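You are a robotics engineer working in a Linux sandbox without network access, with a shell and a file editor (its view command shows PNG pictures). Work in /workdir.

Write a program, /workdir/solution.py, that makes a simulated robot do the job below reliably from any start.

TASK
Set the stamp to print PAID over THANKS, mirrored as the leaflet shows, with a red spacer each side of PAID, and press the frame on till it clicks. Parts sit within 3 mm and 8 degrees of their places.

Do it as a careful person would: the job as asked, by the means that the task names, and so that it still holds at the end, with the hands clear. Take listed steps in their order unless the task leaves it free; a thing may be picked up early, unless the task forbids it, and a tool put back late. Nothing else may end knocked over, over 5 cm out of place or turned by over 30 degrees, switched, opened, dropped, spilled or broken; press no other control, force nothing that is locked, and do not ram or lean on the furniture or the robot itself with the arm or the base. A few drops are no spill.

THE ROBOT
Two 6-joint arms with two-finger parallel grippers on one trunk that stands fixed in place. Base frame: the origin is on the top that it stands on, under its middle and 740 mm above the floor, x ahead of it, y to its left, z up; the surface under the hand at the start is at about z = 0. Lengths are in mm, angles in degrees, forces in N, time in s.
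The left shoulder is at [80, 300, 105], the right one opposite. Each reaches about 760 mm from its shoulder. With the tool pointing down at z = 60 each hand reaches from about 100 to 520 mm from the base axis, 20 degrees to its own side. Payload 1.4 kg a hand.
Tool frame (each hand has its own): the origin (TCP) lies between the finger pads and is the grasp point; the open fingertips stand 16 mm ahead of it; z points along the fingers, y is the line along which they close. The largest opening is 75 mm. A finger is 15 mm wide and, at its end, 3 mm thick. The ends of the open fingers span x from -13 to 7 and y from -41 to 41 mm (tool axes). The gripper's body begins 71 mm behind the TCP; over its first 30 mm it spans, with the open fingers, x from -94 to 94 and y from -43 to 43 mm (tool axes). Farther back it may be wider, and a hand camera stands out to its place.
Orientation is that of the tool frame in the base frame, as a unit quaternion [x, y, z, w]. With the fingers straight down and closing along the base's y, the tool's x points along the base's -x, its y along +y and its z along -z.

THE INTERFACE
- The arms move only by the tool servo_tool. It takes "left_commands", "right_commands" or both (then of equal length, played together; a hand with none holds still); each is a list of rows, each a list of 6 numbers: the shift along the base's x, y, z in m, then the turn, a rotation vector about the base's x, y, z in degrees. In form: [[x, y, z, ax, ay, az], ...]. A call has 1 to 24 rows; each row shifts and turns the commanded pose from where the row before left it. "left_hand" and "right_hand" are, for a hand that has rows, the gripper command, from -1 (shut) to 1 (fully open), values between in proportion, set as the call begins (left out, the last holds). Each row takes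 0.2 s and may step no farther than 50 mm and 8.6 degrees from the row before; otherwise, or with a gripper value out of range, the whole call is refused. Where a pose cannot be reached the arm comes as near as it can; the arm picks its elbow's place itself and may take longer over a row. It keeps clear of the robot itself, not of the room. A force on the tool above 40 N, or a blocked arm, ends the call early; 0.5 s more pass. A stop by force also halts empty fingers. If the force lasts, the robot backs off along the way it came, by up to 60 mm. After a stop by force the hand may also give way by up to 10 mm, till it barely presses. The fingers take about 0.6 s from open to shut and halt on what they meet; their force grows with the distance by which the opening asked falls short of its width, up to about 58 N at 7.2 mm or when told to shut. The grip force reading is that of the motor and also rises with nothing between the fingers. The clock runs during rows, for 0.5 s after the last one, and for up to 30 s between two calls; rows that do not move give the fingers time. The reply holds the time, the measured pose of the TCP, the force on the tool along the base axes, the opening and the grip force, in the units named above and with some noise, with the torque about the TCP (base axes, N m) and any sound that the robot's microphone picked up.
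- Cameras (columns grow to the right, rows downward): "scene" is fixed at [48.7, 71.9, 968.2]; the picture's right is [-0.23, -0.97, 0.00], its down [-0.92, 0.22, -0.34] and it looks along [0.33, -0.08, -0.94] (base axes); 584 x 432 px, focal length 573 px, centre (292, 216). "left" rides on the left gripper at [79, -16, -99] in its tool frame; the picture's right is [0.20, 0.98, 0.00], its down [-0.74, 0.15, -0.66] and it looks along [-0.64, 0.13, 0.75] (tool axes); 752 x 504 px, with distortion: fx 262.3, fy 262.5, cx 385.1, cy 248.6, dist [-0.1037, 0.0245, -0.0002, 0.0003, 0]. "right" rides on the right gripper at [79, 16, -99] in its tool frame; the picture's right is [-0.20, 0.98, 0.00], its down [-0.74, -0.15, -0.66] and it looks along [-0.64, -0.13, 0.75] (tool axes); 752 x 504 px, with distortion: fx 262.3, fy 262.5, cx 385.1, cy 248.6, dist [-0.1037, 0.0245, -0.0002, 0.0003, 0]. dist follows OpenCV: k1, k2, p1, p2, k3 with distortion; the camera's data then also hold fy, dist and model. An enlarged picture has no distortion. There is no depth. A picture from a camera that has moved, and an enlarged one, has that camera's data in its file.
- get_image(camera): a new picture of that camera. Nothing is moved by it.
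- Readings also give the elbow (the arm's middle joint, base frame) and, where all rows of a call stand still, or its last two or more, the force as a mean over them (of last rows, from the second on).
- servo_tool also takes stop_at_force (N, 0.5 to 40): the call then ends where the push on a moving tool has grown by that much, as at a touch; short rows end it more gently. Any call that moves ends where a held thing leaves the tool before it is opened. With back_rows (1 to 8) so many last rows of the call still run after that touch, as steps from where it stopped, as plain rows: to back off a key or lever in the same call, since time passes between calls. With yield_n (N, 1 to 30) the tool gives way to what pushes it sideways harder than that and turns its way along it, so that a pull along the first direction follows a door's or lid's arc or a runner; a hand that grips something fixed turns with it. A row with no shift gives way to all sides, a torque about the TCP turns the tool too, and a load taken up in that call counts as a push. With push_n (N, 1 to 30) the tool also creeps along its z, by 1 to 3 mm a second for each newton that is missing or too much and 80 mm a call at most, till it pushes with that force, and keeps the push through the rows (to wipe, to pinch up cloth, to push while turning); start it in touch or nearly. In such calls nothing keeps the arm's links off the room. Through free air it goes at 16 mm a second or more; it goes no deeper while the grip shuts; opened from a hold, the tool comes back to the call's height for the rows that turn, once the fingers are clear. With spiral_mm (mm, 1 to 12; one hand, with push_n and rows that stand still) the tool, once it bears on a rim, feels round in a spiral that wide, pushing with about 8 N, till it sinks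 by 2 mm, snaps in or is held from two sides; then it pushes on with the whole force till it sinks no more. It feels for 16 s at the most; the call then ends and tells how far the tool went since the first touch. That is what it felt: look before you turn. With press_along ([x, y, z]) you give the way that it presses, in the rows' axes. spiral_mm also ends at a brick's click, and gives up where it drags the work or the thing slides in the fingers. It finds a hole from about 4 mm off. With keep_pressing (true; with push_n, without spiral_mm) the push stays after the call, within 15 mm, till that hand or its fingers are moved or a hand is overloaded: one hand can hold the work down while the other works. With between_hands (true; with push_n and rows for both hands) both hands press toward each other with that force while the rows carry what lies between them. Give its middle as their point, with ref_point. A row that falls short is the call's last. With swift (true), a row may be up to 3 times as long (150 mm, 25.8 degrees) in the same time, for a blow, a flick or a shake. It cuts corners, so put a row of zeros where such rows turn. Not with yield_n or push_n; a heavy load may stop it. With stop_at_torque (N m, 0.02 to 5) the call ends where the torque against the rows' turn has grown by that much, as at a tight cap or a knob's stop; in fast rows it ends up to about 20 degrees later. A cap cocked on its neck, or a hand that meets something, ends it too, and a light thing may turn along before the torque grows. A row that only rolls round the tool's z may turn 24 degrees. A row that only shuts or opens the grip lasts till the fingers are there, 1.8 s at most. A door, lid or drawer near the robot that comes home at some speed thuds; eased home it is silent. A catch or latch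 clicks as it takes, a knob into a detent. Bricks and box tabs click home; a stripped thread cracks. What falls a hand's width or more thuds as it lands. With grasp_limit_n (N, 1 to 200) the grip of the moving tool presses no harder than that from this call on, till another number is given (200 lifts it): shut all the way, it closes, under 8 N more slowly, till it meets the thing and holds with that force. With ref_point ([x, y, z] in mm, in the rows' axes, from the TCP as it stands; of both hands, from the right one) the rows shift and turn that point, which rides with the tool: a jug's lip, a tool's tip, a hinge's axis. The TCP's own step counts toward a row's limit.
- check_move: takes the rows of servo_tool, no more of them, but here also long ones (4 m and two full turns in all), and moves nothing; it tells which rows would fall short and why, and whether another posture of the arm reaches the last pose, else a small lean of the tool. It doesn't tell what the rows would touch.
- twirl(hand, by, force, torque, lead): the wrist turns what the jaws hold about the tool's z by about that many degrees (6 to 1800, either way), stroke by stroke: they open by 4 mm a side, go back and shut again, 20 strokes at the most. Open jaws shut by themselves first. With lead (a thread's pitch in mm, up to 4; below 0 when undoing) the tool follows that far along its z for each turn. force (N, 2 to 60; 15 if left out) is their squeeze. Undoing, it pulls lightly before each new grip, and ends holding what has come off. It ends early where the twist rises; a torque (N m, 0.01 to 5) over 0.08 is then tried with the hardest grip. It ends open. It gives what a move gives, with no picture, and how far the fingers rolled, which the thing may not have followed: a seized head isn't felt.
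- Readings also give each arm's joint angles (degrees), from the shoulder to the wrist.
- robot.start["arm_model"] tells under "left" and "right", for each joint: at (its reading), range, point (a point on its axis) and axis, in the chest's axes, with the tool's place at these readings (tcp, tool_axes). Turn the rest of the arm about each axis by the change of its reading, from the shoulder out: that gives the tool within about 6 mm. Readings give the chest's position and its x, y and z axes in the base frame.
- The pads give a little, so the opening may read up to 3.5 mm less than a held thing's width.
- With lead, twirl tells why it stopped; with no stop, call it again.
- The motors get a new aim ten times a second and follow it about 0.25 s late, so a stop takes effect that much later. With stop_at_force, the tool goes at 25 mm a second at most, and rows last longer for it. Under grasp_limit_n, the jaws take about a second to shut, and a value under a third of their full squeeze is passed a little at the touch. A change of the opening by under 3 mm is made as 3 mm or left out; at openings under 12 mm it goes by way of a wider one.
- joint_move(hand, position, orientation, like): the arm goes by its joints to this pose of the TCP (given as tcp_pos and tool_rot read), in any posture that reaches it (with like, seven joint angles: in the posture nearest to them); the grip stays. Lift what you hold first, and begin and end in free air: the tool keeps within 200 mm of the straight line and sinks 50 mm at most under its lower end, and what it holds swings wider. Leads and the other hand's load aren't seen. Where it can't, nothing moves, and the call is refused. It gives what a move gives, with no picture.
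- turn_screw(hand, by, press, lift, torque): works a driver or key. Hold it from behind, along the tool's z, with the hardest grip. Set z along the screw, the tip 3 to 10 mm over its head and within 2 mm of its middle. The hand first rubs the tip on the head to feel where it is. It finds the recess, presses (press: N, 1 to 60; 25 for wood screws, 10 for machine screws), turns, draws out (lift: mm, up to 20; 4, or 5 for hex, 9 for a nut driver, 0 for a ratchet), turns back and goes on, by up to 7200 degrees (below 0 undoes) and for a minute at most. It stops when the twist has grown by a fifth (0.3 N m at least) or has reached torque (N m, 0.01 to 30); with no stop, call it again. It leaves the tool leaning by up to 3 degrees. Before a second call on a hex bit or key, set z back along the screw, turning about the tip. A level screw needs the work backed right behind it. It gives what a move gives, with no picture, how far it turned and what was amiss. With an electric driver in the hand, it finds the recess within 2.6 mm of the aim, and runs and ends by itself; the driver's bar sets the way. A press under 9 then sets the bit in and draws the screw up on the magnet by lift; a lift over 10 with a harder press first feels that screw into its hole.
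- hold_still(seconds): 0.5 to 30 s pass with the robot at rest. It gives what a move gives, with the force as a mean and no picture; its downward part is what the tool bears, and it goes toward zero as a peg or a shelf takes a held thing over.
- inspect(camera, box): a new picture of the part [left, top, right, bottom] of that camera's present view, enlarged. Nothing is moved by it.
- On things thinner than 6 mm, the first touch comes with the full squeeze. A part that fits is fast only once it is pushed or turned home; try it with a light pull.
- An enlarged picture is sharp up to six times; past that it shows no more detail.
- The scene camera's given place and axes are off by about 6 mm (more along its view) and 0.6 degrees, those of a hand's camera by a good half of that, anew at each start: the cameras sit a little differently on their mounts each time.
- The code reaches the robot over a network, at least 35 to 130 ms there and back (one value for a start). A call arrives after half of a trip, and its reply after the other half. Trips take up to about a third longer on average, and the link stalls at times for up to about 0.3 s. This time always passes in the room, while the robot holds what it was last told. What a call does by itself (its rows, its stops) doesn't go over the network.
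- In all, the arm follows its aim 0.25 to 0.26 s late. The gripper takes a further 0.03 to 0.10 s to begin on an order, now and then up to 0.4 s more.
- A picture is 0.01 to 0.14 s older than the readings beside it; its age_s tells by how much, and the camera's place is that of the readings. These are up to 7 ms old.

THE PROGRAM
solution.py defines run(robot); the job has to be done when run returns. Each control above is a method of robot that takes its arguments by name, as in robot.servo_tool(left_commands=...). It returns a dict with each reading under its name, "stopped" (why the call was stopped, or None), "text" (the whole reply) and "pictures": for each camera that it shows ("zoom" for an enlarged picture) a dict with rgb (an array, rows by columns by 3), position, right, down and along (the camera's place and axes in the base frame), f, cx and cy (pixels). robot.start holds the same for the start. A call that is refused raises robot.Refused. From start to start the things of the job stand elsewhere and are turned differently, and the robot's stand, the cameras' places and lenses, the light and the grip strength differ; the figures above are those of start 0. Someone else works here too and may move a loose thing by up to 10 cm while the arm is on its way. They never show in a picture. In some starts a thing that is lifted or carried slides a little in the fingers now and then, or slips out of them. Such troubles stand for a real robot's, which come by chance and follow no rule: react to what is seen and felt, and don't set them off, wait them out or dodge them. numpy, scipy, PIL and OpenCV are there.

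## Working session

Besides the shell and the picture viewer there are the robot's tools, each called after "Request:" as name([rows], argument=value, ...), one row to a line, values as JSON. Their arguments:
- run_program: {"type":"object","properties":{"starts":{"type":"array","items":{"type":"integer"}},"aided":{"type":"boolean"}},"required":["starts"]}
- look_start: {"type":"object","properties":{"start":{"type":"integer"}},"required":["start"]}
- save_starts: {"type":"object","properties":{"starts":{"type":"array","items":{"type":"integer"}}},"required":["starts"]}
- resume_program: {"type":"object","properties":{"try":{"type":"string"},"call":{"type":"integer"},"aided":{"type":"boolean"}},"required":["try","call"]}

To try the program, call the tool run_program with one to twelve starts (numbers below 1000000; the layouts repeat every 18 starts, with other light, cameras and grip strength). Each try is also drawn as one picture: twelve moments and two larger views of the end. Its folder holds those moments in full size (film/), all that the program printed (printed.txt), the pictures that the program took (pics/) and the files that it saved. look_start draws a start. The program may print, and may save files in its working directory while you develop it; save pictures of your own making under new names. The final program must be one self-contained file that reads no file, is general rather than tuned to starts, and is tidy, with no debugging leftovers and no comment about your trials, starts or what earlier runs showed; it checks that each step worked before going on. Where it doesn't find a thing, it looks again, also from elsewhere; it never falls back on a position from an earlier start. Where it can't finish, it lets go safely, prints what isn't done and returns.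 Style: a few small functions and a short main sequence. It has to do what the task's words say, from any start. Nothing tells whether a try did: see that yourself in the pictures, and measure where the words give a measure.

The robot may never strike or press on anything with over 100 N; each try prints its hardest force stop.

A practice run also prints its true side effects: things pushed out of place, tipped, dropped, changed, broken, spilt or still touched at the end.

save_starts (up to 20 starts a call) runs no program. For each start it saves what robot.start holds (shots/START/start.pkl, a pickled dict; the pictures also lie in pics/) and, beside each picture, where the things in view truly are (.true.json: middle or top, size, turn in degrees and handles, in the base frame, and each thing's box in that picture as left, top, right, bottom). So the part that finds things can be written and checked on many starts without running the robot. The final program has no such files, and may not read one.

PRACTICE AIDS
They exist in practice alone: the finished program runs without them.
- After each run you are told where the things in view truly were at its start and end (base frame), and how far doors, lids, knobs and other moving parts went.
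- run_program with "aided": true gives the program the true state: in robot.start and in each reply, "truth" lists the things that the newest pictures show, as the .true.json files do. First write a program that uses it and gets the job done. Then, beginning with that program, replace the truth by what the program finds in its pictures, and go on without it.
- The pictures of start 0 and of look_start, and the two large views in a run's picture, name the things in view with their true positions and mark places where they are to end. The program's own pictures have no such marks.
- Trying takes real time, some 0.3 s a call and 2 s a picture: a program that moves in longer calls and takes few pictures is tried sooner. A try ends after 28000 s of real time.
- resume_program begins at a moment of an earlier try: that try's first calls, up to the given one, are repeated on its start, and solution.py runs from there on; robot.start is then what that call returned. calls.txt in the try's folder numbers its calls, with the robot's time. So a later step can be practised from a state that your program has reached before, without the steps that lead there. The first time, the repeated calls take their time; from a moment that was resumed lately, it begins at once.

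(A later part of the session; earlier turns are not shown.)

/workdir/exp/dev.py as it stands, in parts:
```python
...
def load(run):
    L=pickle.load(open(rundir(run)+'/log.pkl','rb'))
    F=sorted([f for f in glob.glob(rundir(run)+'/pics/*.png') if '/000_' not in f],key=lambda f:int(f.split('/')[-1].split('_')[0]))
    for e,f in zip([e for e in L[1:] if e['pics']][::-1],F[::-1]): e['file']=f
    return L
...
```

```bash
cd /workdir; cat src/f_plan.py src/g_act.py
```

```text
# ---------------------------------------------------------------- choosing grips and places

LEANS = (0, -12, 12, -24, 24, -36, 36)  # above 0 the fingers' heel comes down, below 0 the camera
SIDES = (X, -X, Y, -Y)
HOVER = 45


def grips(thing, cants=(0,)):
    """Tool poses that take the thing across two faces, the most upright first. A cant tips the hand sideways."""
    for lean, cant, axis, sense in product(LEANS, cants, (1,) if thing.name == FRAME else (1, 0, 2), (1, -1)):
        across = sense * thing.T[:3, axis]
        if abs(across[2]) < .5:
            standing = thing.name != FRAME and abs(thing.T[2, 2]) > .7
            tips = (13 if standing else 2 if thing.name == FRAME else 4 + abs(cant) / 5) + 7 * np.sin(np.radians(abs(lean)))
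            along = unit(np.cross(across, -Z))
            yield (pose([*thing.place[:2], thing.foot + tips], np.c_[along, across, np.cross(along, across)])
                   @ pose((standing * np.clip(lean / 6, -4, 0), 0, 0)) @ turn(x=cant) @ turn(y=lean) @ pose(-TIP))


def in_hand(thing, grip):
    """The thing in the tool's axes, once the fingers have squared it up."""
    T = inv(grip) @ thing.T
    across = T[:3, abs(T[1, :3]).argmax()]
    return Thing(thing.name, pose(T[:3, 3] * (1, 0, 1), aligning(across * np.sign(across[1]), Y) @ T[:3, :3]))


def fits(arm, grip, gap, heights, foot=0):
    """Whether the open hand has room at this pose, and reaches it from above."""
    points = arm.points(raised(grip, -foot), gap)
    return headroom(heights, points) > 2 and trunk_room(points) > 3 and arm.reaches(grip, raised(grip, 38))


def easy(arm, grip):
    """Whether a pose is well within the joints' limits, with the camera and the wrist well away from the arm's foot."""
    camera, wrist = (arm.place_of(p)[0] for p in apply(grip, [arm.camera[:3, 3], WRIST]))
    return camera > 115 and wrist > 165 and arm.ease(grip) > 10


def seatable(load, T):
    """Whether a thing held like this is square and upright, with no fingertip standing out toward its neighbour."""
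    edge = apply(inv(T), np.linspace((7, 0, 16), (7, 0, -4), 11))
    return T[1, 1] > .995 and T[2, 2] < -.88 and (edge[edge[:, 2] < 14, 0] > .7 - load.shape.size[0] / 2).all()


def seating(bench, left, load, slot, spare=2):
    """The likeness of a held thing with which the hand can set it in the slot, the camera over the filled side."""
    for T in load.likenesses():
        tool = slot @ inv(T)
        if (seatable(load, T) and left.ease(tool, raised(tool, HOVER)) > spare
                and route(bench, left, raised(tool, HOVER), pose(unit(left.foot - slot[:3, 3]) * 10) @ tool)):
            return T


def rest_lean(load, up):
    """The lean at which a held thing, let go, comes to rest with this side up."""
    for T in load.likenesses():
        x, y, z = T[:3, :3] @ up
        lean = np.degrees(np.arctan2(x, -z))
        if abs(y) < .3 and abs(lean) < 61:
            return np.clip(lean, -40, 40), T


def useful(arm, thing, heights):
    """Whether the hand could take it from here and seat it, or else stand it up."""
    for grip in grips(thing):
        load, steep = in_hand(thing, grip), .9 if thing.name == FRAME else .99
        if load.T[1, 1] > .9 and load.T[2, 2] < -steep if thing.upright else rest_lean(load, Z):
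            if easy(arm, grip) and fits(arm, grip, round(load.width + 12), heights):
                return True
    return False


def staging(bench, arm, taker, load, ups, without=None):
    """Tool poses for setting a held thing down on clear, even ground where it is of use to the arm that takes it next."""
    def rank(spot):
        radius, own_radius = taker.place_of(spot)[0], arm.place_of(spot)[0]
        return radius > 410, .1 * max(radius, own_radius) - min(free[cells(spot)], 50)

    def placings(lean, T):
        for spot, roll in product(spots, (0, 30, -30, 60, -60, 90, -90)):
            tool = pose(spot) @ turn(z=heading(spot - arm.foot) + roll) @ DOWN @ turn(y=lean) @ pose(-T[:3, 3])
            up = (tool @ T)[:3, abs((tool @ T)[2, :3]).argmax()]
            rest = Thing(load.name, pose(spot, aligning(up * np.sign(up[2]), Z) @ (tool @ T)[:3, :3]))
            if free[cells(rest.points)].min() > 8:
                yield raised(tool, -rest.foot), Thing(load.name, raised(rest.T, -rest.foot))

    heights = bench.heights(16, without)
    free = room(~bench.step & ~bench.solid() & (heights == 0))
    spots = sorted((p for p in TABLE[::10, ::10].reshape(-1, 3) if p[0] > 130 and free[cells(p)] > 22
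                    and 215 < taker.place_of(p)[0] < 455 and 170 < arm.place_of(p)[0] < 430 and taker.place_of(p)[1] > -15
                    and all(apart(p, tried) > 30 for tried in bench.tried[-3:]) and not taker.misses(p)), key=rank)
    for lean, T in filter(None, (rest_lean(load, up) for up in ups)):
        for tool, rest in islice(placings(lean, T), 200):
            if (fits(arm, tool, round(load.width + 12), heights)
                    and any(useful(taker, Thing(load.name, like), heights) for like in rest.likenesses())):
                yield tool, rest


def choose_grip(bench, arm, left, thing, slot):
    """A grip that brings the thing a step on: into its slot, upright to the left hand, or at least nearer."""
    heights, spares = bench.heights(3, thing), (7, 3) * (arm is left and thing.name != UNREAD)
    tests = [lambda load, spare=spare: seating(bench, left, load, slot, spare) is not None for spare in spares] + [
        lambda load, ups=ups: any(staging(bench, arm, left, load, ups, thing)) for ups in ([Z], SIDES)]
    for cants in ((0,), (15, -15))[:1 if thing.name == FRAME else 2]:
        options = [g for g in grips(thing, cants) if fits(arm, g, round(in_hand(thing, g).width + 12), heights, thing.foot)
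                   and not any((abs(offset(g, T)) < (30, 30, 30, 9, 9, 9)).all() for T in arm.missed)]
        options.sort(key=lambda g: -min(arm.ease(g, raised(g, 38)), 7) - min(trunk_room(arm.points(g, 28)), 25) / 3)
        allowed = lru_cache(lambda i: route(bench, arm, raised(options[i], 38), options[i]))
        for test, i in product(tests, range(len(options))):
            if test(in_hand(thing, options[i])) and allowed(i):
                return options[i]
    raise OutOfReach(f"the {arm.name} hand has no grip on the {thing.name}")


def route(bench, arm, goal, *onward):
    """A short way to a pose that keeps well clear of the things and that the robot allows, or None."""
    heights, ends = bench.heights(15), (arm.pose, goal)
    spare = [clearance(heights, arm.points(T)) - 2 for T in ends]

    def ways():
        tight, (first, last) = [], ([[], *([hub] for hub in arm.hubs(T))] for T in ends)
        for via in sorted((a + b for a, b in product(first, last)), key=len):
            way = arm.path(*via, goal)
            lack = max(min(35, *(s + .4 * apart(T[:3, 3], end[:3, 3]) for s, end in zip(spare, ends)))
                       - clearance(heights, arm.points(T)) for T in way[1:])
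            if lack <= 0:
                yield via, way
            elif lack < 25:
                tight.append((lack, via, way))
        yield from (entry[1:] for entry in sorted(tight, key=lambda entry: entry[0])[:2])

    for via, way in ways():
        objection = arm.objection(*via, goal, *onward)
        if not objection or "no clear posture" in objection:
            return None if objection else way
    return None


# ---------------------------------------------------------------- moving things

SURVEY = {  # radius, bearing and lean of the poses from which each hand looks the table over
    "left": ((300, 0, 0), (300, 33, 0), (300, 62, 0), (170, 85, 18), (230, 135, 0), (150, 45, 0), (170, 0, 0)),
    "right": ((300, 0, 0), (300, 25, 0), (300, 50, 0), (425, 37, 12), (420, 22, 12), (410, 3, 12),
              (175, -5, -15), (160, 55, -15), (135, 105, 3)),
}
REST = (210, -15, 125)


def travel(bench, arm, *goals, gap=75):
    """Go to the first of these poses that can be reached, and come to rest. An empty hand opens this wide."""
    way = next(filter(None, (route(bench, arm, goal) for goal in goals if arm.reaches(goal))), None)
    if way is None:
        raise OutOfReach(f"the {arm.name} arm has no way there")
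    if arm.play(rows(way + way[-1:] * 3), None if arm.load else gap)["stopped"]:
        raise Setback(f"the {arm.name} arm was stopped on its way")


def lift(arm, height):
    while height > 20 and not arm.reaches(raised(arm.pose, height)):
        height -= 5
    goal = raised(arm.pose, height)
    arm.move(goal)
    if goal[2, 3] - arm.pose[2, 3] > 8:
        arm.move(raised(arm.pose, goal[2, 3] - arm.pose[2, 3]))


def park(bench, arm):
    rest = arm.polar(*REST)
    if apart(arm.pose[:3, 3], rest[:3, 3]) > 30:
        with suppress(Setback):
            travel(bench, arm, rest)


def lookouts(arm, swing=0):
    return [arm.polar(radius, bearing + swing, 110, lean) for radius, bearing, lean in SURVEY[arm.name]]


def calibrate(arm):
    views = []
    for T in lookouts(arm)[2::-1] + [arm.polar(*REST)]:
        arm.play(rows(arm.path(T)), 75)
        views.append(arm.look(apply(arm.pose, (6, 0, 15)), 48))
    arm.calibrate(views)


def survey(bench, arm, swing):
    for T in lookouts(arm, swing):
        if arm.place_of(T[:3, 3])[0] < 350 or headroom(bench.heights(12), arm.points(T)) > 10:
            with suppress(Setback):
                travel(bench, arm, T)
                bench.scan(arm)
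    park(bench, arm)


def visit(bench, arm, point):
    """Look at a place from close by. Gives the thing that is nearest to it."""
    bearing, heights = heading(point - arm.foot), bench.heights(12)
    asides = (95, -95) if arm.holds(FRAME) else (0,)
    views = [pose([*point[:2], 15]) @ turn(z=bearing + roll) @ DOWN @ turn(y=lean) @ pose((-ahead, aside, -95))
             for ahead, lean in ((30, 0), (30, 20), (-25, 0), (-25, -15), (-60, -15), (-60, 0))
             for roll, aside in product((0, 45, -45, 90, -90), asides)]
    views += sorted((T for T in lookouts(arm) if apply(inv(T @ arm.camera), point)[2] > 100
                     and apart(T[:3, 3], point) < 130), key=lambda T: apart(T[:3, 3], point))
    views = [T for T in views if clearance(heights, arm.points(T)) > 15 and arm.place_of(T[:3, 3])[0] > 130]
    travel(bench, arm, *views)
    return bench.scan(arm, point)


def approach(bench, arm, thing):
    """Look closely at a thing, which may have been moved. Gives it as it is now."""
    name, seen = thing.name, visit(bench, arm, thing.place)
    names = (name, UNREAD) if name != UNREAD else (*GLYPHS, UNREAD)
    if seen and seen.name in names and apart(seen.place, thing.place) < 40:
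        bench.remove(thing)
    if thing in bench.things:
        seen = bench.examine(arm, name if name in (MOUNT, FRAME, SPACER) else UNREAD, thing.place)
        if seen:
            arm.level(seen)
        elif name != MOUNT:
            thing.name = None
    if not (seen and seen.name in names):
        raise Setback(f"the {name} is not where it was")
    return seen


def check_load(arm):
    """See how the held thing sits in the fingers, where it is squeezed and may slide or turn. Tells if it was seen."""
    thing, across = arm.carried(), abs(arm.load.T[1, :3]).round()
    shape = thing.shape.scaled(1 + across * min(0, (arm.gap + 1.1) / arm.load.width - 1))
    view = arm.look(thing.place, shape.radius + 9)
    T, share = fit(view, shape, search(view, shape, [thing.T], 9, .7)[0], slack=np.r_[3, 3, 3, .1 + 6 * across])
    if share < .85:
        T, share = fit(view, shape, T, slack=(3, 3, 3, 8, 8, 8))
    debug("load", thing.name, (inv(arm.pose) @ T)[:3, 3], offset(thing.T, T), round(share, 2), arm.gap, fitted(view, thing.name))
    if share > .68:
        arm.load.T = inv(arm.pose) @ T
    return share > .68


def take(bench, arm, thing, grip):
    held, relation = in_hand(thing, grip), inv(thing.T) @ grip
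    travel(bench, arm, raised(grip, 38), gap=held.width + 12)
    height, reach = 38, 24
    for _ in range(8):
        if not follow(arm.look(thing.place, thing.shape.radius + reach + 3), thing, reach):
            raise Setback(f"the {thing.name} is not where it was")
        arm.level(thing)
        grip = thing.T @ relation
        if apart(grip[:3, 3], arm.pose[:3, 3]) < 3 or height == 38:
            height = {38: 24, 24: 7, 7: 0}[height]
        arm.move(raised(grip, height), 10)
        if height == 0:
            break
        reach = 5
    else:
        raise Setback(f"the hand did not settle over the {thing.name}")
    if norm(grip[:3, 3] - arm.pose[:3, 3]) > 1.3:
        arm.move(grip)
    debug("grip", offset(grip, arm.pose))
    if norm(grip[:3, 3] - arm.pose[:3, 3]) > 5:
        arm.missed.append(grip)
        raise Setback(f"the {arm.name} hand did not get down to the {thing.name}")
    arm.grip(0)
    held.T[[0, 2], 3] = apply(inv(arm.pose), thing.place)[[0, 2]]
    arm.load = held
    bench.remove(thing)
    lift(arm, 55)


def lower(arm, depth, step=3):
    """Go down till the hand is held up, and ease off. Tells whether it touched."""
    start, lags = arm.pose[2, 3], []
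    for i in range(1, int(depth / step) + 1):
        arm.play([[0, 0, -step / 1000, 0, 0, 0]])
        lags.append(arm.pose[2, 3] - (start - i * step))
        if i > 2 and lags[-1] > np.median(lags[1:-1][:4]) + 3:
            arm.play([[0, 0, .002, 0, 0, 0]])
            return True
    return False


def let_go(arm, spare=12):
    arm.grip(arm.load.width + spare)
    arm.load = None
    lift(arm, 45)


def set_down(bench, arm, left):
    """Set the load down where the left hand can go on with it, or else where this hand can take it afresh."""
    def plan():
        for taker, ups in product((left, arm), ([Z], SIDES)):
            for tool, rest in staging(bench, arm, taker, arm.load, ups):
                if route(bench, arm, raised(tool, 38), tool):
                    return tool, rest
        raise Setback(f"no room for the {arm.load.name}")

    visit(bench, arm, plan()[1].place)
    check_load(arm)
    tool, rest = plan()
    travel(bench, arm, raised(tool, 38))
    arm.move(raised(tool, 26))
    lower(arm, 48)
    rest.T[:3, 3] = arm.carried().place
    let_go(arm)
    bench.things.append(rest)
    bench.staged = rest.place.copy()
    if abs(rest.T[2, 2]) < .5:
        bench.tried.append(bench.staged)
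```

```bash
cd /workdir; cat src/h_stamp.py src/z_main.py; cat exp/logger.py build.py
```

```text
# ---------------------------------------------------------------- the stamp

ROWS = ((15.5, (SPACER, *"DIAP", SPACER)), (-15.5, "SKNAHT"))  # as seen from above, left to right
DEPTH, POISE = 9.2, 13.5  # of a channel, and how high over its slot a block is lined up
PARTS = [Thing(name, pose((14 * i - 35.9, y, SHAPES[name].size[2] / 2 - DEPTH)))
         for y, names in ROWS for i, name in enumerate(names)] + [Thing(FRAME, pose((0, 0, 4.4)))]


class Stamp:
    """The mount and the parts that are in it, which are posed in the mount's axes."""

    def __init__(self, bench, arm):
        self.bench, self.arm, self.parts, self.mount = bench, arm, [], Thing(MOUNT, pose())

    def note(self, parts):
        self.parts = parts
        self.mount.shape.fill(parts)

    def locate(self):
        """Find the mount anew. Its x points away from the arm, and keeps to that end once parts are in."""
        seen = approach(self.bench, self.arm, self.bench.named(MOUNT)[0])
        outward = self.mount.T[:3, 0] if self.parts else seen.place - self.arm.foot
        self.mount.T = max(seen.likenesses(), key=lambda T: T[:3, 0] @ outward)

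    def sight(self, reach=4):
        """Look at the mount past the fingers and what they hold."""
        view, tilt = self.arm.look(self.mount.place, 54 + reach, hiding=True), 2 if reach > 10 else .3
        if not follow(view, self.mount, reach, (10, 10, 10, tilt, tilt, 4)):
            raise Setback("the mount is not where it was")
        if reach > 10:
            self.arm.level(self.mount)
            self.bench.named(MOUNT)[0].T = self.mount.T
        return self.arm.view(view.picture, hiding=True)

    def overlook(self):
        """A view of the whole mount from above, which a load does not hide."""
        views = product((0, 15, -15), (40, 10), (45, -45) if self.arm.load else (0,))
        travel(self.bench, self.arm, *(self.mount.T @ pose((x, y, 66)) @ DOWN @ turn(y=lean) for lean, x, y in views))
        return self.sight(22)

    def find(self, view, part):
        """The block as it stands at or a little beyond its place in the channel, or None."""
        def score(result):
            T, share = result
            if part.name == SPACER:
                return share + np.mean(view.sample(view.pixels(apply(T, GRID[10:-10, 12:-12] - 2.5 * Z)))[..., 1] > .6)
            face = view.sample(view.pixels(apply(T, GRID)), ink)
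            return share + cv2.matchTemplate(face, TEMPLATES[part.name], cv2.TM_CCOEFF_NORMED).max()

        place = self.mount.T @ part.T
        ink = ink_map(view, place[:3, 3])
        best = max((fit(view, part.shape, place @ pose((x, 0, 0)), (.6, .4, .25, .15), (3, .3, .02, .02, .02, .02))
                    for x in range(0, 13, 2) if part.place[0] + x < 37), key=score)
        debug("  find", part.name, offset(place, best[0])[:2], round(best[1], 2), round(score(best) - best[1], 2))
        if score(best) > 1.33:
            return Thing(part.name, part.T @ pose((offset(place, best[0])[0], 0, 0)))

    def review(self):
        """Look into the channels, and note the blocks up to the first that is not in its place."""
        view, parts = self.overlook(), []
        view.screens.append((self.mount.T, self.mount.shape.own_boxes))
        for part in PARTS[:-1]:
            block = self.find(view, part)
            if block is None:
                break
            parts.append(block)
            view.screens.append((self.mount.T @ block.T, block.shape.boxes))
        self.note(parts)

    def closed(self):
        """Whether the frame is seen to lie flat on the mount."""
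        view, place = self.overlook(), self.mount.T @ PARTS[-1].T
        view.screens += [(self.mount.T @ part.T, part.shape.boxes) for part in self.parts[:-1]]
        T, share = fit(view, SHAPES[FRAME], place)
        debug("closed", offset(place, T), share)
        return share > .45 and (abs(offset(place, T)) < (3, 3, 4, 8, 8, 8)).all()

    def entry(self, part):
        """Where the next part comes down: a block a little beyond its neighbour, and tipped away from it."""
        row = [other.place[0] + 14 for other in self.parts if other.place[1] == part.place[1]]
        return part.T if part.name == FRAME else pose((max([part.place[0], *row]) + 4.5, *part.place[1:]), rot(y=2.5))

    def miss(self, slot):
        """Where the load is, seen from a pose in the mount's axes."""
        return offset(self.mount.T @ slot, self.arm.carried().T)

    def tool(self, slot):
        return self.mount.T @ slot @ inv(self.arm.load.T)

    def shift(self, by):
        """Move the hand along the mount's axes, and look."""
        self.arm.move(pose(self.mount.T[:3, :3] @ by) @ self.arm.pose, 3)
        self.sight()

    def align(self, slot, tolerance):
        """Bring the load through free air to a pose in the mount's axes."""
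        arm, gain = self.arm, 1
        for _ in range(7):
            arm.move(nudge(arm.carried().T, gain * offset(arm.carried().T, self.mount.T @ slot)) @ inv(arm.load.T), 8)
            self.sight(6)
            debug("align", self.miss(slot), arm.force)
            if (abs(self.miss(slot)) < tolerance).all():
                return
            if self.miss(slot)[2] > 3 and arm.force[2] > 5:
                raise Setback(f"the {arm.load.name} is held up above its place")
            gain = .75

    def release(self, slot):
        part = Thing(self.arm.load.name, slot)
        let_go(self.arm, 8)
        self.note(self.parts + [part])


def sink(stamp, slot, height):
    """Lower the load till it is this high over its slot, steering while it is above the rim. Tells how high it ends."""
    for _ in range(14):
        _, y, z = stamp.miss(slot)[:3]
        debug("sink", stamp.miss(slot), stamp.arm.force, round(height, 1))
        if z < height + 1.5:
            break
        y *= z > DEPTH - 2
        if abs(y) < (1 if z > DEPTH - .5 else 1.7):
            stamp.shift((0, -.7 * y, max(height - z, -6) * (stamp.arm.force[2] < 4.5)))
        else:
            stamp.shift((0, -.7 * y, .7 * max(DEPTH + 2 - z, 0)))
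    return stamp.miss(slot)[2]


def close_up(stamp, slot, near):
    """Slide the load along its row till it meets the neighbour. Gives how far the hand is held back."""
    lag = 0
    for _ in range(7):
        x, y, z = stamp.miss(slot)[:3]
        debug("close", stamp.miss(slot), stamp.arm.force, round(lag, 1))
        if x < near or lag > 8:
            break
        step = min(x + 3 - near, 6)
        stamp.shift((-step, *(z > DEPTH - 2) * .7 * np.array([-y, POISE - z])))
        lag += step - (x - stamp.miss(slot)[0])
    return lag


def hover(stamp, *poses):
    """Bring the load to the first of these poses in the mount's axes that can be reached, and look at both."""
    arm = stamp.arm
    travel(stamp.bench, arm, *map(stamp.tool, poses))
    if not (check_load(arm) and seatable(arm.load, arm.load.T)):
        raise Setback(f"the {arm.load.name} has moved in the fingers")
    stamp.sight(22)


def seat(stamp, part):
    """Bring the held block down beside its neighbour and up against it; with no room beside, they meet above the rim."""
    arm, slot, beside = stamp.arm, part.T, stamp.entry(part)
    crowded = beside[0, 3] > 35
    hover(stamp, raised(beside, HOVER))
    stamp.align(raised(beside, 30), (3, 3, 4, 2, 2, 2))
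    stamp.align(raised(beside, POISE), (2, .9, 2.3, 2, 2, 1.5))
    lag = close_up(stamp, slot, 1.8) if crowded else 0
    height = np.clip(2 - apply(slot @ inv(arm.load.T), hand_points(14))[:, 2].min(), 1.5, 4)
    if sink(stamp, slot, height) > 6:
        for away in ((lag + 2, 0, 6), (7, 0, 3)):  # so as not to drag the neighbour out
            stamp.shift(away)
        raise Setback(f"the {part.name} did not enter the channel")
    if not crowded:
        close_up(stamp, slot, 1)
    stamp.release(slot)
    stamp.review()


def cap(stamp, frame):
    """Lower the held frame over the blocks and press it till it clicks."""
    arm, slot, middle = stamp.arm, frame.T, np.mean([part.place[0] for part in stamp.parts])
    hover(stamp, *(slot @ pose((x, y, HOVER)) for x, y in product((10, -20), (85, -85))))
    stamp.align(slot @ pose((middle, 0, 34)), (2, 2, 4, 2, 2, 1.5))
    stamp.align(slot @ pose((middle, 0, 20)), (.7, .6, 2, 1.5, 1.5, .6))
    arm.heard = ""
    for _ in range(12):
        x, y, z = stamp.miss(slot)[:3]
        debug("cap", stamp.miss(slot), arm.force)
        if z < 6:
            break
        stamp.shift((.7 * (middle - x), -.7 * y, -4 * (arm.force[2] < 4)))
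    else:
        raise Setback("the frame does not go over the blocks")
    for force in (8, 16, 24, 30):
        arm.play([[0] * 6] * 12, push_n=force, press_along=[0, 0, -1])
        debug("press", force, stamp.miss(slot), arm.force, arm.heard)
        if "snap" in arm.heard or "click" in arm.heard:
            return stamp.release(slot)
    raise Setback("the frame did not click")


# ---------------------------------------------------------------- the job


def look_for(bench, arms, *names):
    """Unless such a thing is known, survey the table anew, from other poses each time."""
    if not bench.named(*names):
        bench.things, swing = bench.named(MOUNT), next(bench.swings)
        park(bench, arms[0])
        for arm in arms[::-1]:
            survey(bench, arm, swing)
        debug("things", *[f"{t.name}{t.place.round().astype(int).tolist()}{'' if t.upright else '*'}" for t in bench.things])
    if not bench.named(*names):
        raise Setback(f"no {names[0]} is in sight")


def pick_up(bench, arms, name, slot):
    """Take the part, or else a block that has to be stood up to be read. Where one arm has failed, the other tries."""
    def rank(choice):
        thing, arm = choice
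        from_left, from_right = (apart(thing.place, one.foot) for one in arms)
        for_left = from_left < max(410, from_right) or apart(thing.place, bench.staged) < 40
        return arm.misses(thing.place), thing.name != name, not thing.upright, from_left, (arm is left) != for_left

    left, names = arms[0], [name] + [UNREAD] * (name in GLYPHS)
    look_for(bench, arms, *names)
    thing, arm = min(product(bench.named(*names), arms), key=rank)
    park(bench, arms[arm is left])
    try:
        thing = approach(bench, arm, thing)
        debug("take", arm.name, thing.name, thing.place, round(thing.T[2, 2], 2))
        if thing.name in names:
            arm.grip(thing.shape.size[1] + 12)
            take(bench, arm, thing, choose_grip(bench, arm, left, thing, slot))
    except OutOfReach:
        arm.missed.append(thing.T)
        raise


def back_off(arms):
    for arm in arms:
        if arm.pose[2, 3] < 85:
            with suppress(Slip):
                lift(arm, 40)


def fit_next(bench, arms, stamp, unsure):
    """Get the next part to the left hand, by way of the table if need be, and put it in."""
    (left, right), count, tries, setbacks = arms, len(stamp.parts), 0, 0
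    for step in range(1, 45):
        if step % 15 == 0:
            bench.forget_blocks()
        try:
            if unsure:
                look_for(bench, arms, MOUNT)
                park(bench, right)
                stamp.locate()
                unsure = left.holds(FRAME)
                if not unsure:
                    stamp.review()
            if len(stamp.parts) > count:
                return
            part, holder = PARTS[len(stamp.parts)], next((arm for arm in arms if arm.load), None)
            place = stamp.mount.T @ stamp.entry(part)
            seen = holder and check_load(holder)
            ready = seating(bench, left, left.load, place) if left.holds(part.name) and seen and tries < 2 else None
            if ready is not None:
                left.load.T, tries = ready, tries + 1
                (cap if part.name == FRAME else seat)(stamp, part)
                unsure = False
            elif holder:
                set_down(bench, holder, left)
                tries = 0
            else:
                pick_up(bench, arms, part.name, place)
        except Setback as setback:
            setbacks, unsure = setbacks + 1, len(stamp.parts) < len(PARTS)
            back_off(arms)
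            if setbacks > 10:
                raise
            if setbacks % 4 == 0:
                bench.forget_blocks()
            elif isinstance(setback, Slip):
                bench.things.append(setback.thing)
    raise Setback("too many steps were needed")


def withdraw(bench, arms):
    """Set down whatever is still held, and take the hands clear."""
    for arm in arms:
        with suppress(Setback):
            if arm.load:
                set_down(bench, arm, arms[0])
        park(bench, arm)
        with suppress(Slip):
            if arm.load:
                lower(arm, 150)
                let_go(arm)


def run(robot):
    arms, bench = [Arm(robot, name) for name in ("left", "right")], Bench()
    stamp = Stamp(bench, arms[0])
    try:
        for arm in arms:
            calibrate(arm)
        while len(stamp.parts) < len(PARTS):
            fit_next(bench, arms, stamp, unsure=not stamp.parts)
        if not stamp.closed():
            raise Setback("the frame has clicked but is not seen to lie flat")
        print("Done: the blocks are in and the frame has clicked.")
    except (Setback, robot.Refused) as reason:
        print(f"Not done: {reason}. Still to go in: {', '.join(part.name for part in PARTS[len(stamp.parts):]) or 'nothing'}.")
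    withdraw(bench, arms)


# ---- development harness
import pickle, traceback, time as _time
np.set_printoptions(suppress=True, precision=2, linewidth=200)
LOG = []; DBG = open('dbg.txt', 'w')
def tname(t):
    n = t['name']; return SPACER if 'spacer' in n else n[7].upper() if n.startswith('letter') else MOUNT if 'mount' in n else FRAME if 'frame' in n else n
class Spy:
    def __init__(s, r):
        s._r = r; s.start = r.start
        if 'arm_model' not in r.start or len(r.start.get('pictures', {})) < 3:
            s.start = {**r.hold_still(seconds=.5), **{'arm_model': {'left': {'at': [0.38, 25.74, 0.0, 76.85, 78.7, 89.69, 0.37], 'range': [[-148.0, 173.0], [-88.0, 118.0], [0.0, 0.0], [2.0, 175.0], [-88.0, 88.0], [2.0, 178.0], [-118.0, 118.0]], 'point': [[60.0, 300.0, -40.9], [80.0, 299.8, 0.0], [80.0, 299.8, 0.0], [194.6, 299.1, 237.8], [446.8, 297.4, 243.0], [484.6, 297.2, 168.1], [444.4, 297.3, 133.7]], 'axis': [[0.0, 0.0, -1.0], [0.0066, 1.0, 0.0], [0.0, 0.0, 0.0], [0.0066, 1.0, 0.0], [0.0066, 1.0, 0.0], [0.9997, -0.0066, -0.0225], [0.0225, 0.0053, 0.9997]], 'slides': [False, False, False, False, False, False, False], 'tcp': [397.4, 296.6, 3.7], 'tool_axes': [[-0.9997, 0.0001, 0.0225], [0.0, 1.0, -0.0053], [-0.0225, -0.0053, -0.9997]]}, 'right': {'at': [0.41, 26.57, 0.0, 73.86, 81.37, 89.66, 0.29], 'range': [[-148.0, 173.0], [-88.0, 118.0], [0.0, 0.0], [2.0, 175.0], [-88.0, 88.0], [2.0, 178.0], [-118.0, 118.0]], 'point': [[60.0, -300.0, -40.9], [80.0, -299.8, 0.0], [80.0, -299.8, 0.0], [198.1, -299.0, 236.2], [449.9, -297.2, 250.8], [487.0, -297.0, 175.6], [446.5, -297.0, 141.6]], 'axis': [[0.0, 0.0, 1.0], [-0.0071, 1.0, 0.0], [0.0, 0.0, 0.0], [-0.0071, 1.0, 0.0], [-0.0071, 1.0, 0.0], [-0.9995, -0.0071, 0.0313], [-0.0314, 0.0058, -0.9995]], 'slides': [False, False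, False, False, False, False, False], 'tcp': [398.4, -296.4, 12.0], 'tool_axes': [[-0.9995, -0.002, 0.0313], [-0.0018, 1.0, 0.0058], [-0.0314, 0.0058, -0.9995]]}}, 'chest position': [-0.1, 0.1, 104.9], 'chest axes': [[1.0, 0.0, 0.0], [0.0, 1.0, 0.0], [0.0, 0.0, 1.0]]}}; s.start['pictures'] = {c: r.get_image(camera=c)['pictures'][c] for c in ('left', 'right')}
        pass; s.Refused = r.Refused; s.truth = r.start.get('truth'); s.n = 0; s._log('start', {}, s.start)
    def _log(s, kind, kw, r):
        e = {k: v for k, v in r.items() if k != 'pictures'}; e['kind'] = kind; e['args'] = kw; e['n'] = s.n; s.n += 1
        e['pics'] = {c: {k: v for k, v in p.items() if k != 'rgb'} for c, p in (r.get('pictures') or {}).items()}
        if r.get('truth'): s.truth = r['truth']
        s.last = r; LOG.append(e)
    def __getattr__(s, name):
        f = getattr(s._r, name)
        def g(**kw):
            r = f(**kw); s._log(name, kw, r); return r
        return g
def note(**kw): LOG[-1].setdefault('notes', {}).update(kw)
_look = Arm.look
def _look2(self, *a, **k):
    v = _look(self, *a, **k); v.n = LOG[-1]['n']; note(T=v.T, screens=v.screens, tool=self.pose, arm=self.name); return v
Arm.look = _look2
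def debug(*a):
    print(LOG[-1]['n'], *[' '.join('%5.1f' % x for x in b) + ' |' if isinstance(b, np.ndarray) else b for b in a], file=DBG, flush=True)
def _init(self, m):
    Exception.__init__(self, m); debug('SETBACK', m); SETBACKS.append(m)
    if len(SETBACKS) > 20: raise RuntimeError('too many setbacks')
SETBACKS = []
_choose = choose_grip
def choose_grip(bench, arm, left, thing, slot):
    try: return _choose(bench, arm, left, thing, slot)
    except OutOfReach:
        note(state=dict(things=[(t.name, t.T) for t in bench.things], ground=np.packbits(bench.ground), step=np.packbits(bench.step), thing=bench.things.index(thing), slot=slot, arm=arm.name,
                        arms={a.name: (a.tilts, a.joints, a.reading, a.gap) for a in (arm, left)})); raise
Setback.__init__ = _init
_fit = fit; _last = [None]
def fit(view, shape, T, *a, **k):
    r = _fit(view, shape, T, *a, **k); _last[0] = r; return r
def _note(view, name, val):
    d = LOG[getattr(view, 'n', -1)].setdefault('notes', {}); d['fit%s%d' % (name, len(d))] = val
def fitted(view, name): _note(view, name, _last[0]); return ''
_follow = follow
def follow(view, thing, *a, **k):
    r = _follow(view, thing, *a, **k); _note(view, thing.name, _last[0])
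    if not r: debug('follow failed', thing.name, round(_last[0][1], 2))
    return r
_identify = identify
def identify(view, kind, point):
    name, T = _identify(view, kind, point); _note(view, name or kind, (T, _fit(view, SHAPES[name], T, (.15,))[1] if name else 0)); LOG[view.n]['notes']['spot'] = (kind, point); return name, T
_run = run
def run(robot):
    spy = Spy(robot); t0 = _time.process_time()
    try: _run(spy)
    except Exception as e: traceback.print_exc(file=DBG); DBG.flush(); print(repr(e))
    finally:
        pickle.dump(LOG, open('log.pkl', 'wb')); print('calls', spy.n, 'cpu', round(_time.process_time() - t0))
import sys,glob
parts=sorted(glob.glob('/workdir/src/[a-y]_*.py'))
args=sys.argv[1:]
if args==['final']: parts+=['/workdir/src/z_main.py']
elif not args: parts+=['/workdir/src/z_main.py','/workdir/exp/logger.py']
else: parts+=['/workdir/exp/'+a for a in args]+['/workdir/exp/logger.py']
s=''.join(open(p).read() for p in parts); compile(s,'solution.py','exec'); open('/workdir/solution.py','w').write(s); print(len(s.splitlines()),'lines')
```

```bash
cd /workdir/exp; tail -30 ../runs/026_start77/dbg.txt; cat st.py replay.py calls.py; (time python replay.py 26:77 470 486 488) 2>&1 | tail -8
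```

```text
262 grip   0.5  -0.2   0.6   0.4   0.0  -0.0 |
265 load unread block   3.0   0.2  10.4 |   0.2   0.3  -0.6  -0.3   1.3  -0.3 | 0.85 12.3 
270 load unread block   2.9   0.2  10.6 |   0.0   0.2  -0.0  -2.5   0.0  -0.0 | 0.86 12.3 
292 take left unread block 270.4 350.1   7.5 | -0.0
302 grip   0.4  -0.3   0.1   0.3  -0.0   0.0 |
305 load unread block   3.8   0.3  14.1 |   0.2  -0.4   0.7   0.4   0.0  -0.0 | 0.87 12.1 
312 load unread block   3.9   0.3  14.0 |  -0.0  -0.0   0.1  -0.0   0.0  -0.0 | 0.86 12.1 
334 take left N 291.5 311.3  10.4 | 1.0
340 take right unread block 198.4 -198.0   8.1 | -0.0
351 grip   0.9   0.2   0.4  -0.0   0.0  -0.3 |
354 load unread block   4.0  -0.2  16.2 |  -1.1  -0.6  -1.3   5.1   0.0  -0.0 | 0.91 12.2 
362 load unread block   3.9  -0.2  15.8 |  -0.1   0.3   0.3  -2.5  -0.0  -0.0 | 0.85 12.2 
385 take left A 208.3  19.8  21.7 | 1.0
466 things K[344, -96, 21] frame[319, -20, 16] L[218, -84, 18] E[159, -30, 18] A[209, 17, 19] spacer[370, -131, 12] H[314, -162, 20] T[81, 45, 19] N[297, 313, 11] A[167, 66, 21] P[162, -80, 21] None[389, 10, 16] I[-92, 42, 20] S[82, 13, 27] mount[199, 236, 34]
473 take left I -92.5  44.8  20.9 | 1.0
484 grip  -0.4  -0.0   0.6  -0.0   0.1  -0.3 |
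487 load I   0.9   0.2  16.9 |  -1.2   1.4   1.7   1.7   0.0  -0.0 | 0.92 12.1 
487 SETBACK no room for the I
487 SETBACK the left arm has no way there
487 SETBACK the left arm has no way there
487 SETBACK the left arm has no way there
487 SETBACK the left arm has no way there
487 SETBACK the left arm has no way there
487 SETBACK the left arm has no way there
487 SETBACK the left arm has no way there
487 SETBACK the left arm has no way there
487 SETBACK the left arm has no way there
487 SETBACK the left arm has no way there
487 SETBACK no room for the I
487 SETBACK the left arm has no way there
from dev import *
class Fake:
    def __init__(s,start): s.start=start
    def check_move(s,**k): return {'text':'ok'}
def restore(run,i=0):
    L=load(run); st=[e['notes']['state'] for e in L if 'state' in e.get('notes',{})][i]
    start=pickle.load(open(f'/workdir/shots/{int(run.split(":")[1])%18}/start.pkl','rb')); r=Fake(start)
    arms={n:Arm(r,n) for n in ('left','right')}
    for n,(tilts,j,rdg,gap) in st['arms'].items(): a=arms[n]; a.tilts,a.joints,a.reading,a.gap=tilts,j,rdg,gap
    b=Bench(); b.things=[Thing(n,T) for n,T in st['things']]; sh=TABLE.shape[:2]
    b.ground=np.unpackbits(st['ground'])[:sh[0]*sh[1]].reshape(sh)>0; b.step=np.unpackbits(st['step'])[:sh[0]*sh[1]].reshape(sh)>0
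    return b,arms,st
def picture(b,extra=()):
    h=b.heights(16); free=room(~b.step&~b.solid()&(h==0)); im=np.zeros(h.shape+(3,),'u1'); im[b.ground]=(90,90,90); im[b.solid()]=(60,0,60); im[h>0]+=np.array((0,0,120),'u1'); im[b.step]=(0,255,255); im[free>22]=(0,160,0)
    for p in extra: im[cells(p)]=255
    im=cv2.resize(im[::-1,::-1],None,fx=2,fy=2,interpolation=0); H,W=h.shape
    for t in b.things:
        i,j=cells(t.place); cv2.putText(im,str(t.name)[:2],(int(2*(W-j))-8,int(2*(H-i))+5),0,.5,(255,255,255),1)
    return im[300:900,250:1050]

def state(tag):
    st=pickle.load(open(f'/workdir/states/{tag}.pkl','rb')); n=int(tag.split('_')[1])
    r=Fake(pickle.load(open(f'/workdir/shots/{n%18}/start.pkl','rb'))); arms={k:Arm(r,k) for k in ('left','right')}
    for k,v in st['arms'].items():
        arms[k].__dict__.update(v); arms[k].load=v['load'] and Thing(*v['load'])
    b=Bench(); b.things=[Thing(n,T) for n,T in st['things']]; b.ground,b.step,b.steep,b.tried=st['ground'],st['step'],st['steep'],st['tried']
    s=Stamp(b,arms['left']); s.mount.T=st['mount']; s.parts=[Thing(*p) for p in st['parts']]
    return b,arms,s
# replay.py run n1 [n2 ...]: replays the run's own program on its log and pickles the state before these calls
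import sys,glob,pickle,os,cv2,numpy as np,inspect
a,_,b=sys.argv[1].partition(':'); d=glob.glob(f'/workdir/runs/{int(a):03d}_start{b}')[0]; stops=sorted(map(int,sys.argv[2:]))
L=pickle.load(open(d+'/log.pkl','rb'))
F=sorted([f for f in glob.glob(d+'/pics/*.png') if '/000_' not in f],key=lambda f:int(f.split('/')[-1].split('_')[0]))
for e,f in zip([e for e in L[1:] if e['pics']][::-1],F[::-1]): e['file']=f
src=open(d+'/solution.py').read().split('# ---- development harness')[0]
G={}; exec(compile(src,'sol','exec'),G); G['debug']=lambda *a:None; G['fitted']=lambda *a:''
def rgb(f): return np.ascontiguousarray(cv2.imread(f)[...,::-1])
class Done(BaseException): pass
def dump(n):
    fr=inspect.currentframe()
    while fr and fr.f_code.co_name!='run': fr=fr.f_back
    bench,arms,stamp=(fr.f_locals[k] for k in ('bench','arms','stamp'))
    st=dict(things=[(t.name,t.T) for t in bench.things],ground=bench.ground,step=bench.step,steep=bench.steep,tried=bench.tried,mount=stamp.mount.T,parts=[(p.name,p.T) for p in stamp.parts],
      arms={a.name:dict(tilts=a.tilts,joints=a.joints,reading=a.reading,gap=a.gap,camera=a.camera,missed=a.missed,load=a.load and (a.load.name,a.load.T)) for a in arms})
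    os.makedirs('/workdir/states',exist_ok=True); pickle.dump(st,open(f'/workdir/states/{int(a)}_{b}_{n}.pkl','wb')); print('dumped',n)
class Robot:
    class Refused(Exception): pass
    def __init__(s):
        s.n=0; s.start=dict(L[0],pictures={c:dict(p,rgb=rgb(d+f'/pics/000_{c}.png')) for c,p in L[0]['pics'].items()})
    def __getattr__(s,name):
        def f(**kw):
            s.n+=1; e=L[s.n]; assert e['kind']==name,(s.n,name,e['kind'])
            if s.n in stops: dump(s.n)
            if s.n>=stops[-1]: raise Done
            return dict(e,pictures={c:dict(p,rgb=rgb(e['file'])) for c,p in e['pics'].items()})
        return f
try: G['run'](Robot())
except Done: pass
# calls.py run lo-hi [thing]
from dev import *
L=load(sys.argv[1]); lo,hi=map(int,sys.argv[2].split('-')); who=sys.argv[3:] 
for e in L[lo:hi+1]:
    a=e['args']
    if e['kind']=='servo_tool':
        h='left' if 'left_commands' in a else 'right'
        c=np.array(a[h+'_commands']); print(e['n'],h[0],len(c),(c.sum(0)*[1000,1000,1000,1,1,1]).round(1),'' if a.get(h+'_hand') is None else 'g%.0f'%((a[h+'_hand']+1)*37.5),e[h+'_tcp_pos'],e[h+'_finger_gap'],e[h+'_ft_force'],e['stopped'] or '',[l for l in e['text'].splitlines() if 'sound' in l or 'hear' in l or 'click' in l or 'thud' in l] or '')
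    elif e['kind']=='check_move': print(e['n'],'check',e['text'][:150])
    elif e['pics'] and who and e.get('truth'): print('   ',e['n'],[(tname(t),t['centre'],t['yaw'],t.get('tilt')) for t in e['truth'] if tname(t) in who])
dumped 470
dumped 486
Not done: the left arm has no way there. Still to go in: I, A, P, spacer, S, K, N, A, H, T, frame.
dumped 488

real	5m13.592s
user	4m59.945s
sys	0m5.235s
```

```bash
cd /workdir/exp; grep -n -A45 "^9[6-9][0-9] take" ../runs/026_start68/dbg.txt | cut -c1-220 | head -80; python - <<'E'
import pickle
L=pickle.load(open('../runs/026_start68/log.pkl','rb'))
for e in L:
    if e.get('stopped'): print(e['n'],e['stopped'],e['left_tcp_pos'],e['right_tcp_pos'],e['left_ft_force'],e['right_ft_force'], list(e['args']))
E
```

```text
190:988 take left K 155.9  67.9  15.5 | 1.0
191-1000 grip   0.2   0.3   1.3  -0.4   0.3   0.0 |
192-1002 SETBACK the K is not in the fingers
193-1012   find spacer  -0.4   0.2 | 0.79 1.0
194-1012   find D   0.0   0.1 | 0.9 0.98
195-1012   find I   0.2   0.5 | 0.87 0.98
196-1012   find A   0.3   0.5 | 0.86 0.96
197-1012   find P   0.5  -0.1 | 0.8 0.94
198-1012   find spacer   0.4   0.2 | 0.88 1.0
199-1012   find S   0.1  -0.1 | 0.92 0.94
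200-1012   find K  13.0  -0.0 | 0.43 0.09
201-1090 things H[340, -66, 18] E[261, -76, 19] frame[409, -76, 11] N[447, -189, 18] L[316, -125, 23] T[128, -72, 14] A[297, 274, 12] None[222, 44, 16] mount[211, 162, 34] None[138, 179, 16]
202-1090 SETBACK no K is in sight
203-1098   find spacer  -0.1   0.2 | 0.8 1.0
204-1098   find D   0.0   0.1 | 0.88 0.98
205-1098   find I   0.2   0.4 | 0.83 0.98
206-1098   find A   0.3   0.4 | 0.87 0.96
207-1098   find P   0.5  -0.1 | 0.78 0.95
208-1098   find spacer   0.3   0.3 | 0.92 1.0
209-1098   find S   0.1  -0.1 | 0.92 0.94
210-1098   find K  13.0  -0.3 | 0.41 0.09
211-1103 SETBACK the unread block is not where it was
212-1111   find spacer  -0.4   0.2 | 0.77 1.0
213-1111   find D  -0.0   0.1 | 0.9 0.98
214-1111   find I   0.1   0.5 | 0.86 0.98
215-1111   find A   0.2   0.5 | 0.88 0.96
216-1111   find P   0.5  -0.1 | 0.81 0.94
217-1111   find spacer   0.4   0.3 | 0.88 1.0
218-1111   find S   0.1  -0.1 | 0.93 0.94
219-1111   find K  12.8  -0.1 | 0.44 0.09
220-1193 things frame[415, -60, 13] E[263, -63, 19] H[341, -54, 18] N[449, -178, 17] L[314, -129, 22] T[136, -62, 14] unread block[228, 46, 12]* A[308, 271, 19] mount[215, 164, 35]
221-1200 take left unread block 214.7  58.5  14.8 | -0.04
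222-1205 follow failed unread block 0.56
223-1205 SETBACK the unread block is not where it was
224-1216   find spacer  -0.5   0.2 | 0.85 1.0
225-1216   find D  -0.0   0.1 | 0.87 0.98
226-1216   find I   0.2   0.4 | 0.8 0.98
227-1216   find A   0.2   0.4 | 0.84 0.96
228-1216   find P   0.5  -0.1 | 0.78 0.93
229-1216   find spacer   0.3   0.2 | 0.89 1.0
230-1216   find S   0.1  -0.1 | 0.92 0.94
231-1216   find K  13.3  -0.2 | 0.47 0.1
232-1300 things frame[413, -75, 12] N[447, -191, 17] A[316, 267, 11] unread block[208, 60, 29]* T[121, -44, 9] E[253, -51, 2] H[330, -42, -4] L[308, -106, -10] None[138, 184, 16] mount[208, 150, 37] None[274, 130, 16]
233-1306 SETBACK the unread block is not where it was
234-1314   find spacer  -0.5   0.1 | 0.83 1.0
235-1314   find D  -0.0   0.1 | 0.89 0.98
405 stopped in row 1 (right hand): the held thing left the tool; the commanded pose is now the measured one [263.9, 353.6, 124.3] [152.6, 73.5, 52.7] [0.2, 0.9, -0.5] [-0.2, -0.5, 0.5] ['right_commands']
476 stopped in row 1 (right hand): the force on the tool passed its limit at 40 N (the readings are from after the stop); the commanded pose is now the measured one [270.4, 351.6, 59.5] [373.7, -218.6, 32.8] [0.6, -0.1, 0.5] [-0.8, -0.2, 0.4] ['right_hand', 'right_commands']
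1003 stopped in row 1 (left hand): the held thing left the tool; the commanded pose is now the measured one [154.5, 62.0, 83.0] [264.7, -353.8, 127.6] [-0.4, 0.5, -0.8] [0.7, 0.0, 0.4] ['left_commands']
```

```bash
cd /workdir/exp; python calls.py 26:68 462-490 | cut -c1-250; awk '$1>=440 && $1<=520' ../runs/026_start68/dbg.txt | cut -c1-200; python - <<'E'
import pickle
L=pickle.load(open('../runs/026_start68/log.pkl','rb'))
print(L[476]['text'][:1500]); print(L[476]['args'])
E
```

```text
462 r 11 [162.8 121.2 -17.3   2.7  -1.5  25.5] g75 [425.2, -232.7, 111.0] 74.5 [-1.3, -0.2, -1.0]  
466 r 5 [0. 0. 0. 0. 0. 0.] g28 [425.1, -232.0, 110.3] 27.7 [0.6, -0.2, 0.8]  
467 check every row is in reach
468 check every row is in reach
469 r 18 [-51.5  13.1 -36.4  -1.   -2.9 101.2] g28 [373.6, -219.4, 73.3] 27.7 [1.1, 0.4, 0.3]  
471 r 2 [  2.4   1.8 -16.3   0.3   0.4   0.4]  [376.1, -218.2, 59.6] 27.7 [0.4, 0.2, -0.3]  
473 r 2 [ -0.3  -0.5 -19.9   0.1   0.4   0.1]  [375.6, -217.7, 40.1] 27.7 [0.2, 0.2, 2.1]  
475 r 1 [-0.1 -0.7 -7.1  0.2 -0.1 -0.3]  [376.0, -218.6, 32.3] 27.7 [1.3, 1.8, 0.9]  
476 r 5 [0. 0. 0. 0. 0. 0.] g0 [373.7, -218.6, 32.8] 14.4 [-0.8, -0.2, 0.4] stopped in row 1 (right hand): the force on the tool passed its limit at 40 N (the readings are from after the stop); the commanded pose is now the measured one 
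477 r 3 [ 0.  0. 55. -0.  0.  0.]  [374.3, -219.7, 83.4] 14.4 [0.6, 0.0, -1.1]  
479 check every row is in reach
480 check every row is in reach
481 r 19 [-150.4  235.9   27.    -4.    -1.4  -49.2]  [224.6, 17.6, 113.6] 14.1 [-0.5, -1.0, -1.1]  
485 check every row is in reach
486 check every row is in reach
487 r 8 [-72.3  54.5 -47.6   0.9  -0.3 -16.8]  [152.1, 71.5, 68.0] 14.1 [0.3, -0.8, -0.2]  
488 r 1 [  0.2   1.2 -14.3   0.5  -0.1   0.3]  [152.3, 72.5, 50.9] 14.1 [-0.6, -2.8, -1.1]  
489 r 1 [ 0.  0. -3.  0.  0.  0.]  [152.6, 73.3, 50.1] 14.1 [-0.1, -0.3, 1.2]  
490 r 1 [ 0.  0. -3.  0.  0.  0.]  [153.0, 72.9, 47.0] 14.1 [-2.2, -4.3, 0.1]  
443 load unread block   1.5   0.1  11.6 |   0.0  -0.0  -0.0  -0.0   0.3  -0.3 | 0.83 14.1 
465 take right A 375.0 -221.4  19.2 | 1.0
475 grip   0.5   0.8   0.2  -0.2  -0.0  -0.2 |
478 load A   3.6  -0.2  16.0 |   0.6  -1.8   0.2   2.1   1.4  -1.2 | 0.91 14.4 
484 load A   3.8  -0.3  15.6 |  -0.3  -0.0   0.4  -0.1  -0.2   0.0 | 0.9 14.1 
509 take left A 152.4  87.8  14.8 | 1.0
520 grip  -0.2   0.2  -1.0  -0.5  -0.1  -0.0 |
clock: 480.2
left_tcp_pos: [270.4, 351.6, 59.5]
left_tool_rot: [-0.599, 0.801, -0.005, -0.008]
left_ft_force: [0.6, -0.1, 0.5]
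left_mean force: [0.28, 0.15, 0.43]
left_wrist_torque: [0.0, 0.01, -0.02]
left_finger_gap: 28.1
left_finger_force: 0.0
left_joint angles: [-23.3, -3.8, 0.0, 123.5, 61.1, 89.3, 50.3]
left_elbow: [62.0, 301.0, 368.1]
right_tcp_pos: [373.7, -218.6, 32.8]
right_tool_rot: [0.829, -0.558, -0.022, 0.009]
right_ft_force: [-0.8, -0.2, 0.4]
right_mean force: [-0.3, 0.31, 2.13]
right_wrist_torque: [-0.02, 0.02, 0.01]
right_finger_gap: 14.4
right_finger_force: 57.9
right_joint angles: [21.6, 16.0, 0.0, 107.4, 58.8, 88.5, -90.5]
right_elbow: [146.0, -266.0, 359.1]
right joints allow a turn about the tool's z of: [220.0, -20.0]
chest position: [0.0, 0.2, 104.8]
chest axes: [[1.0, 0.0, 0.0], [0.0, 1.0, 0.0], [0.0, 0.0, 1.0]]
stops so far: 1, the hardest at 40 N
stopped in row 1 (right hand): the force on the tool passed its limit at 40 N (the readings are from after the stop); the commanded pose is now the measured one
{'right_hand': -1.0, 'right_commands': [[0.0, 0.0, 0.0, 0.0, 0.0, 0.0], [0.0, 0.0, 0.0, 0.0, 0.0, 0.0], [0.0, 0.0, 0.0, 0.0, 0.0, 0.0], [0.0, 0.0, 0.0, 0.0, 0.0, 0.0], [0.0, 0.0, 0.0, 0.0, 0.0, 0.0]]}
```

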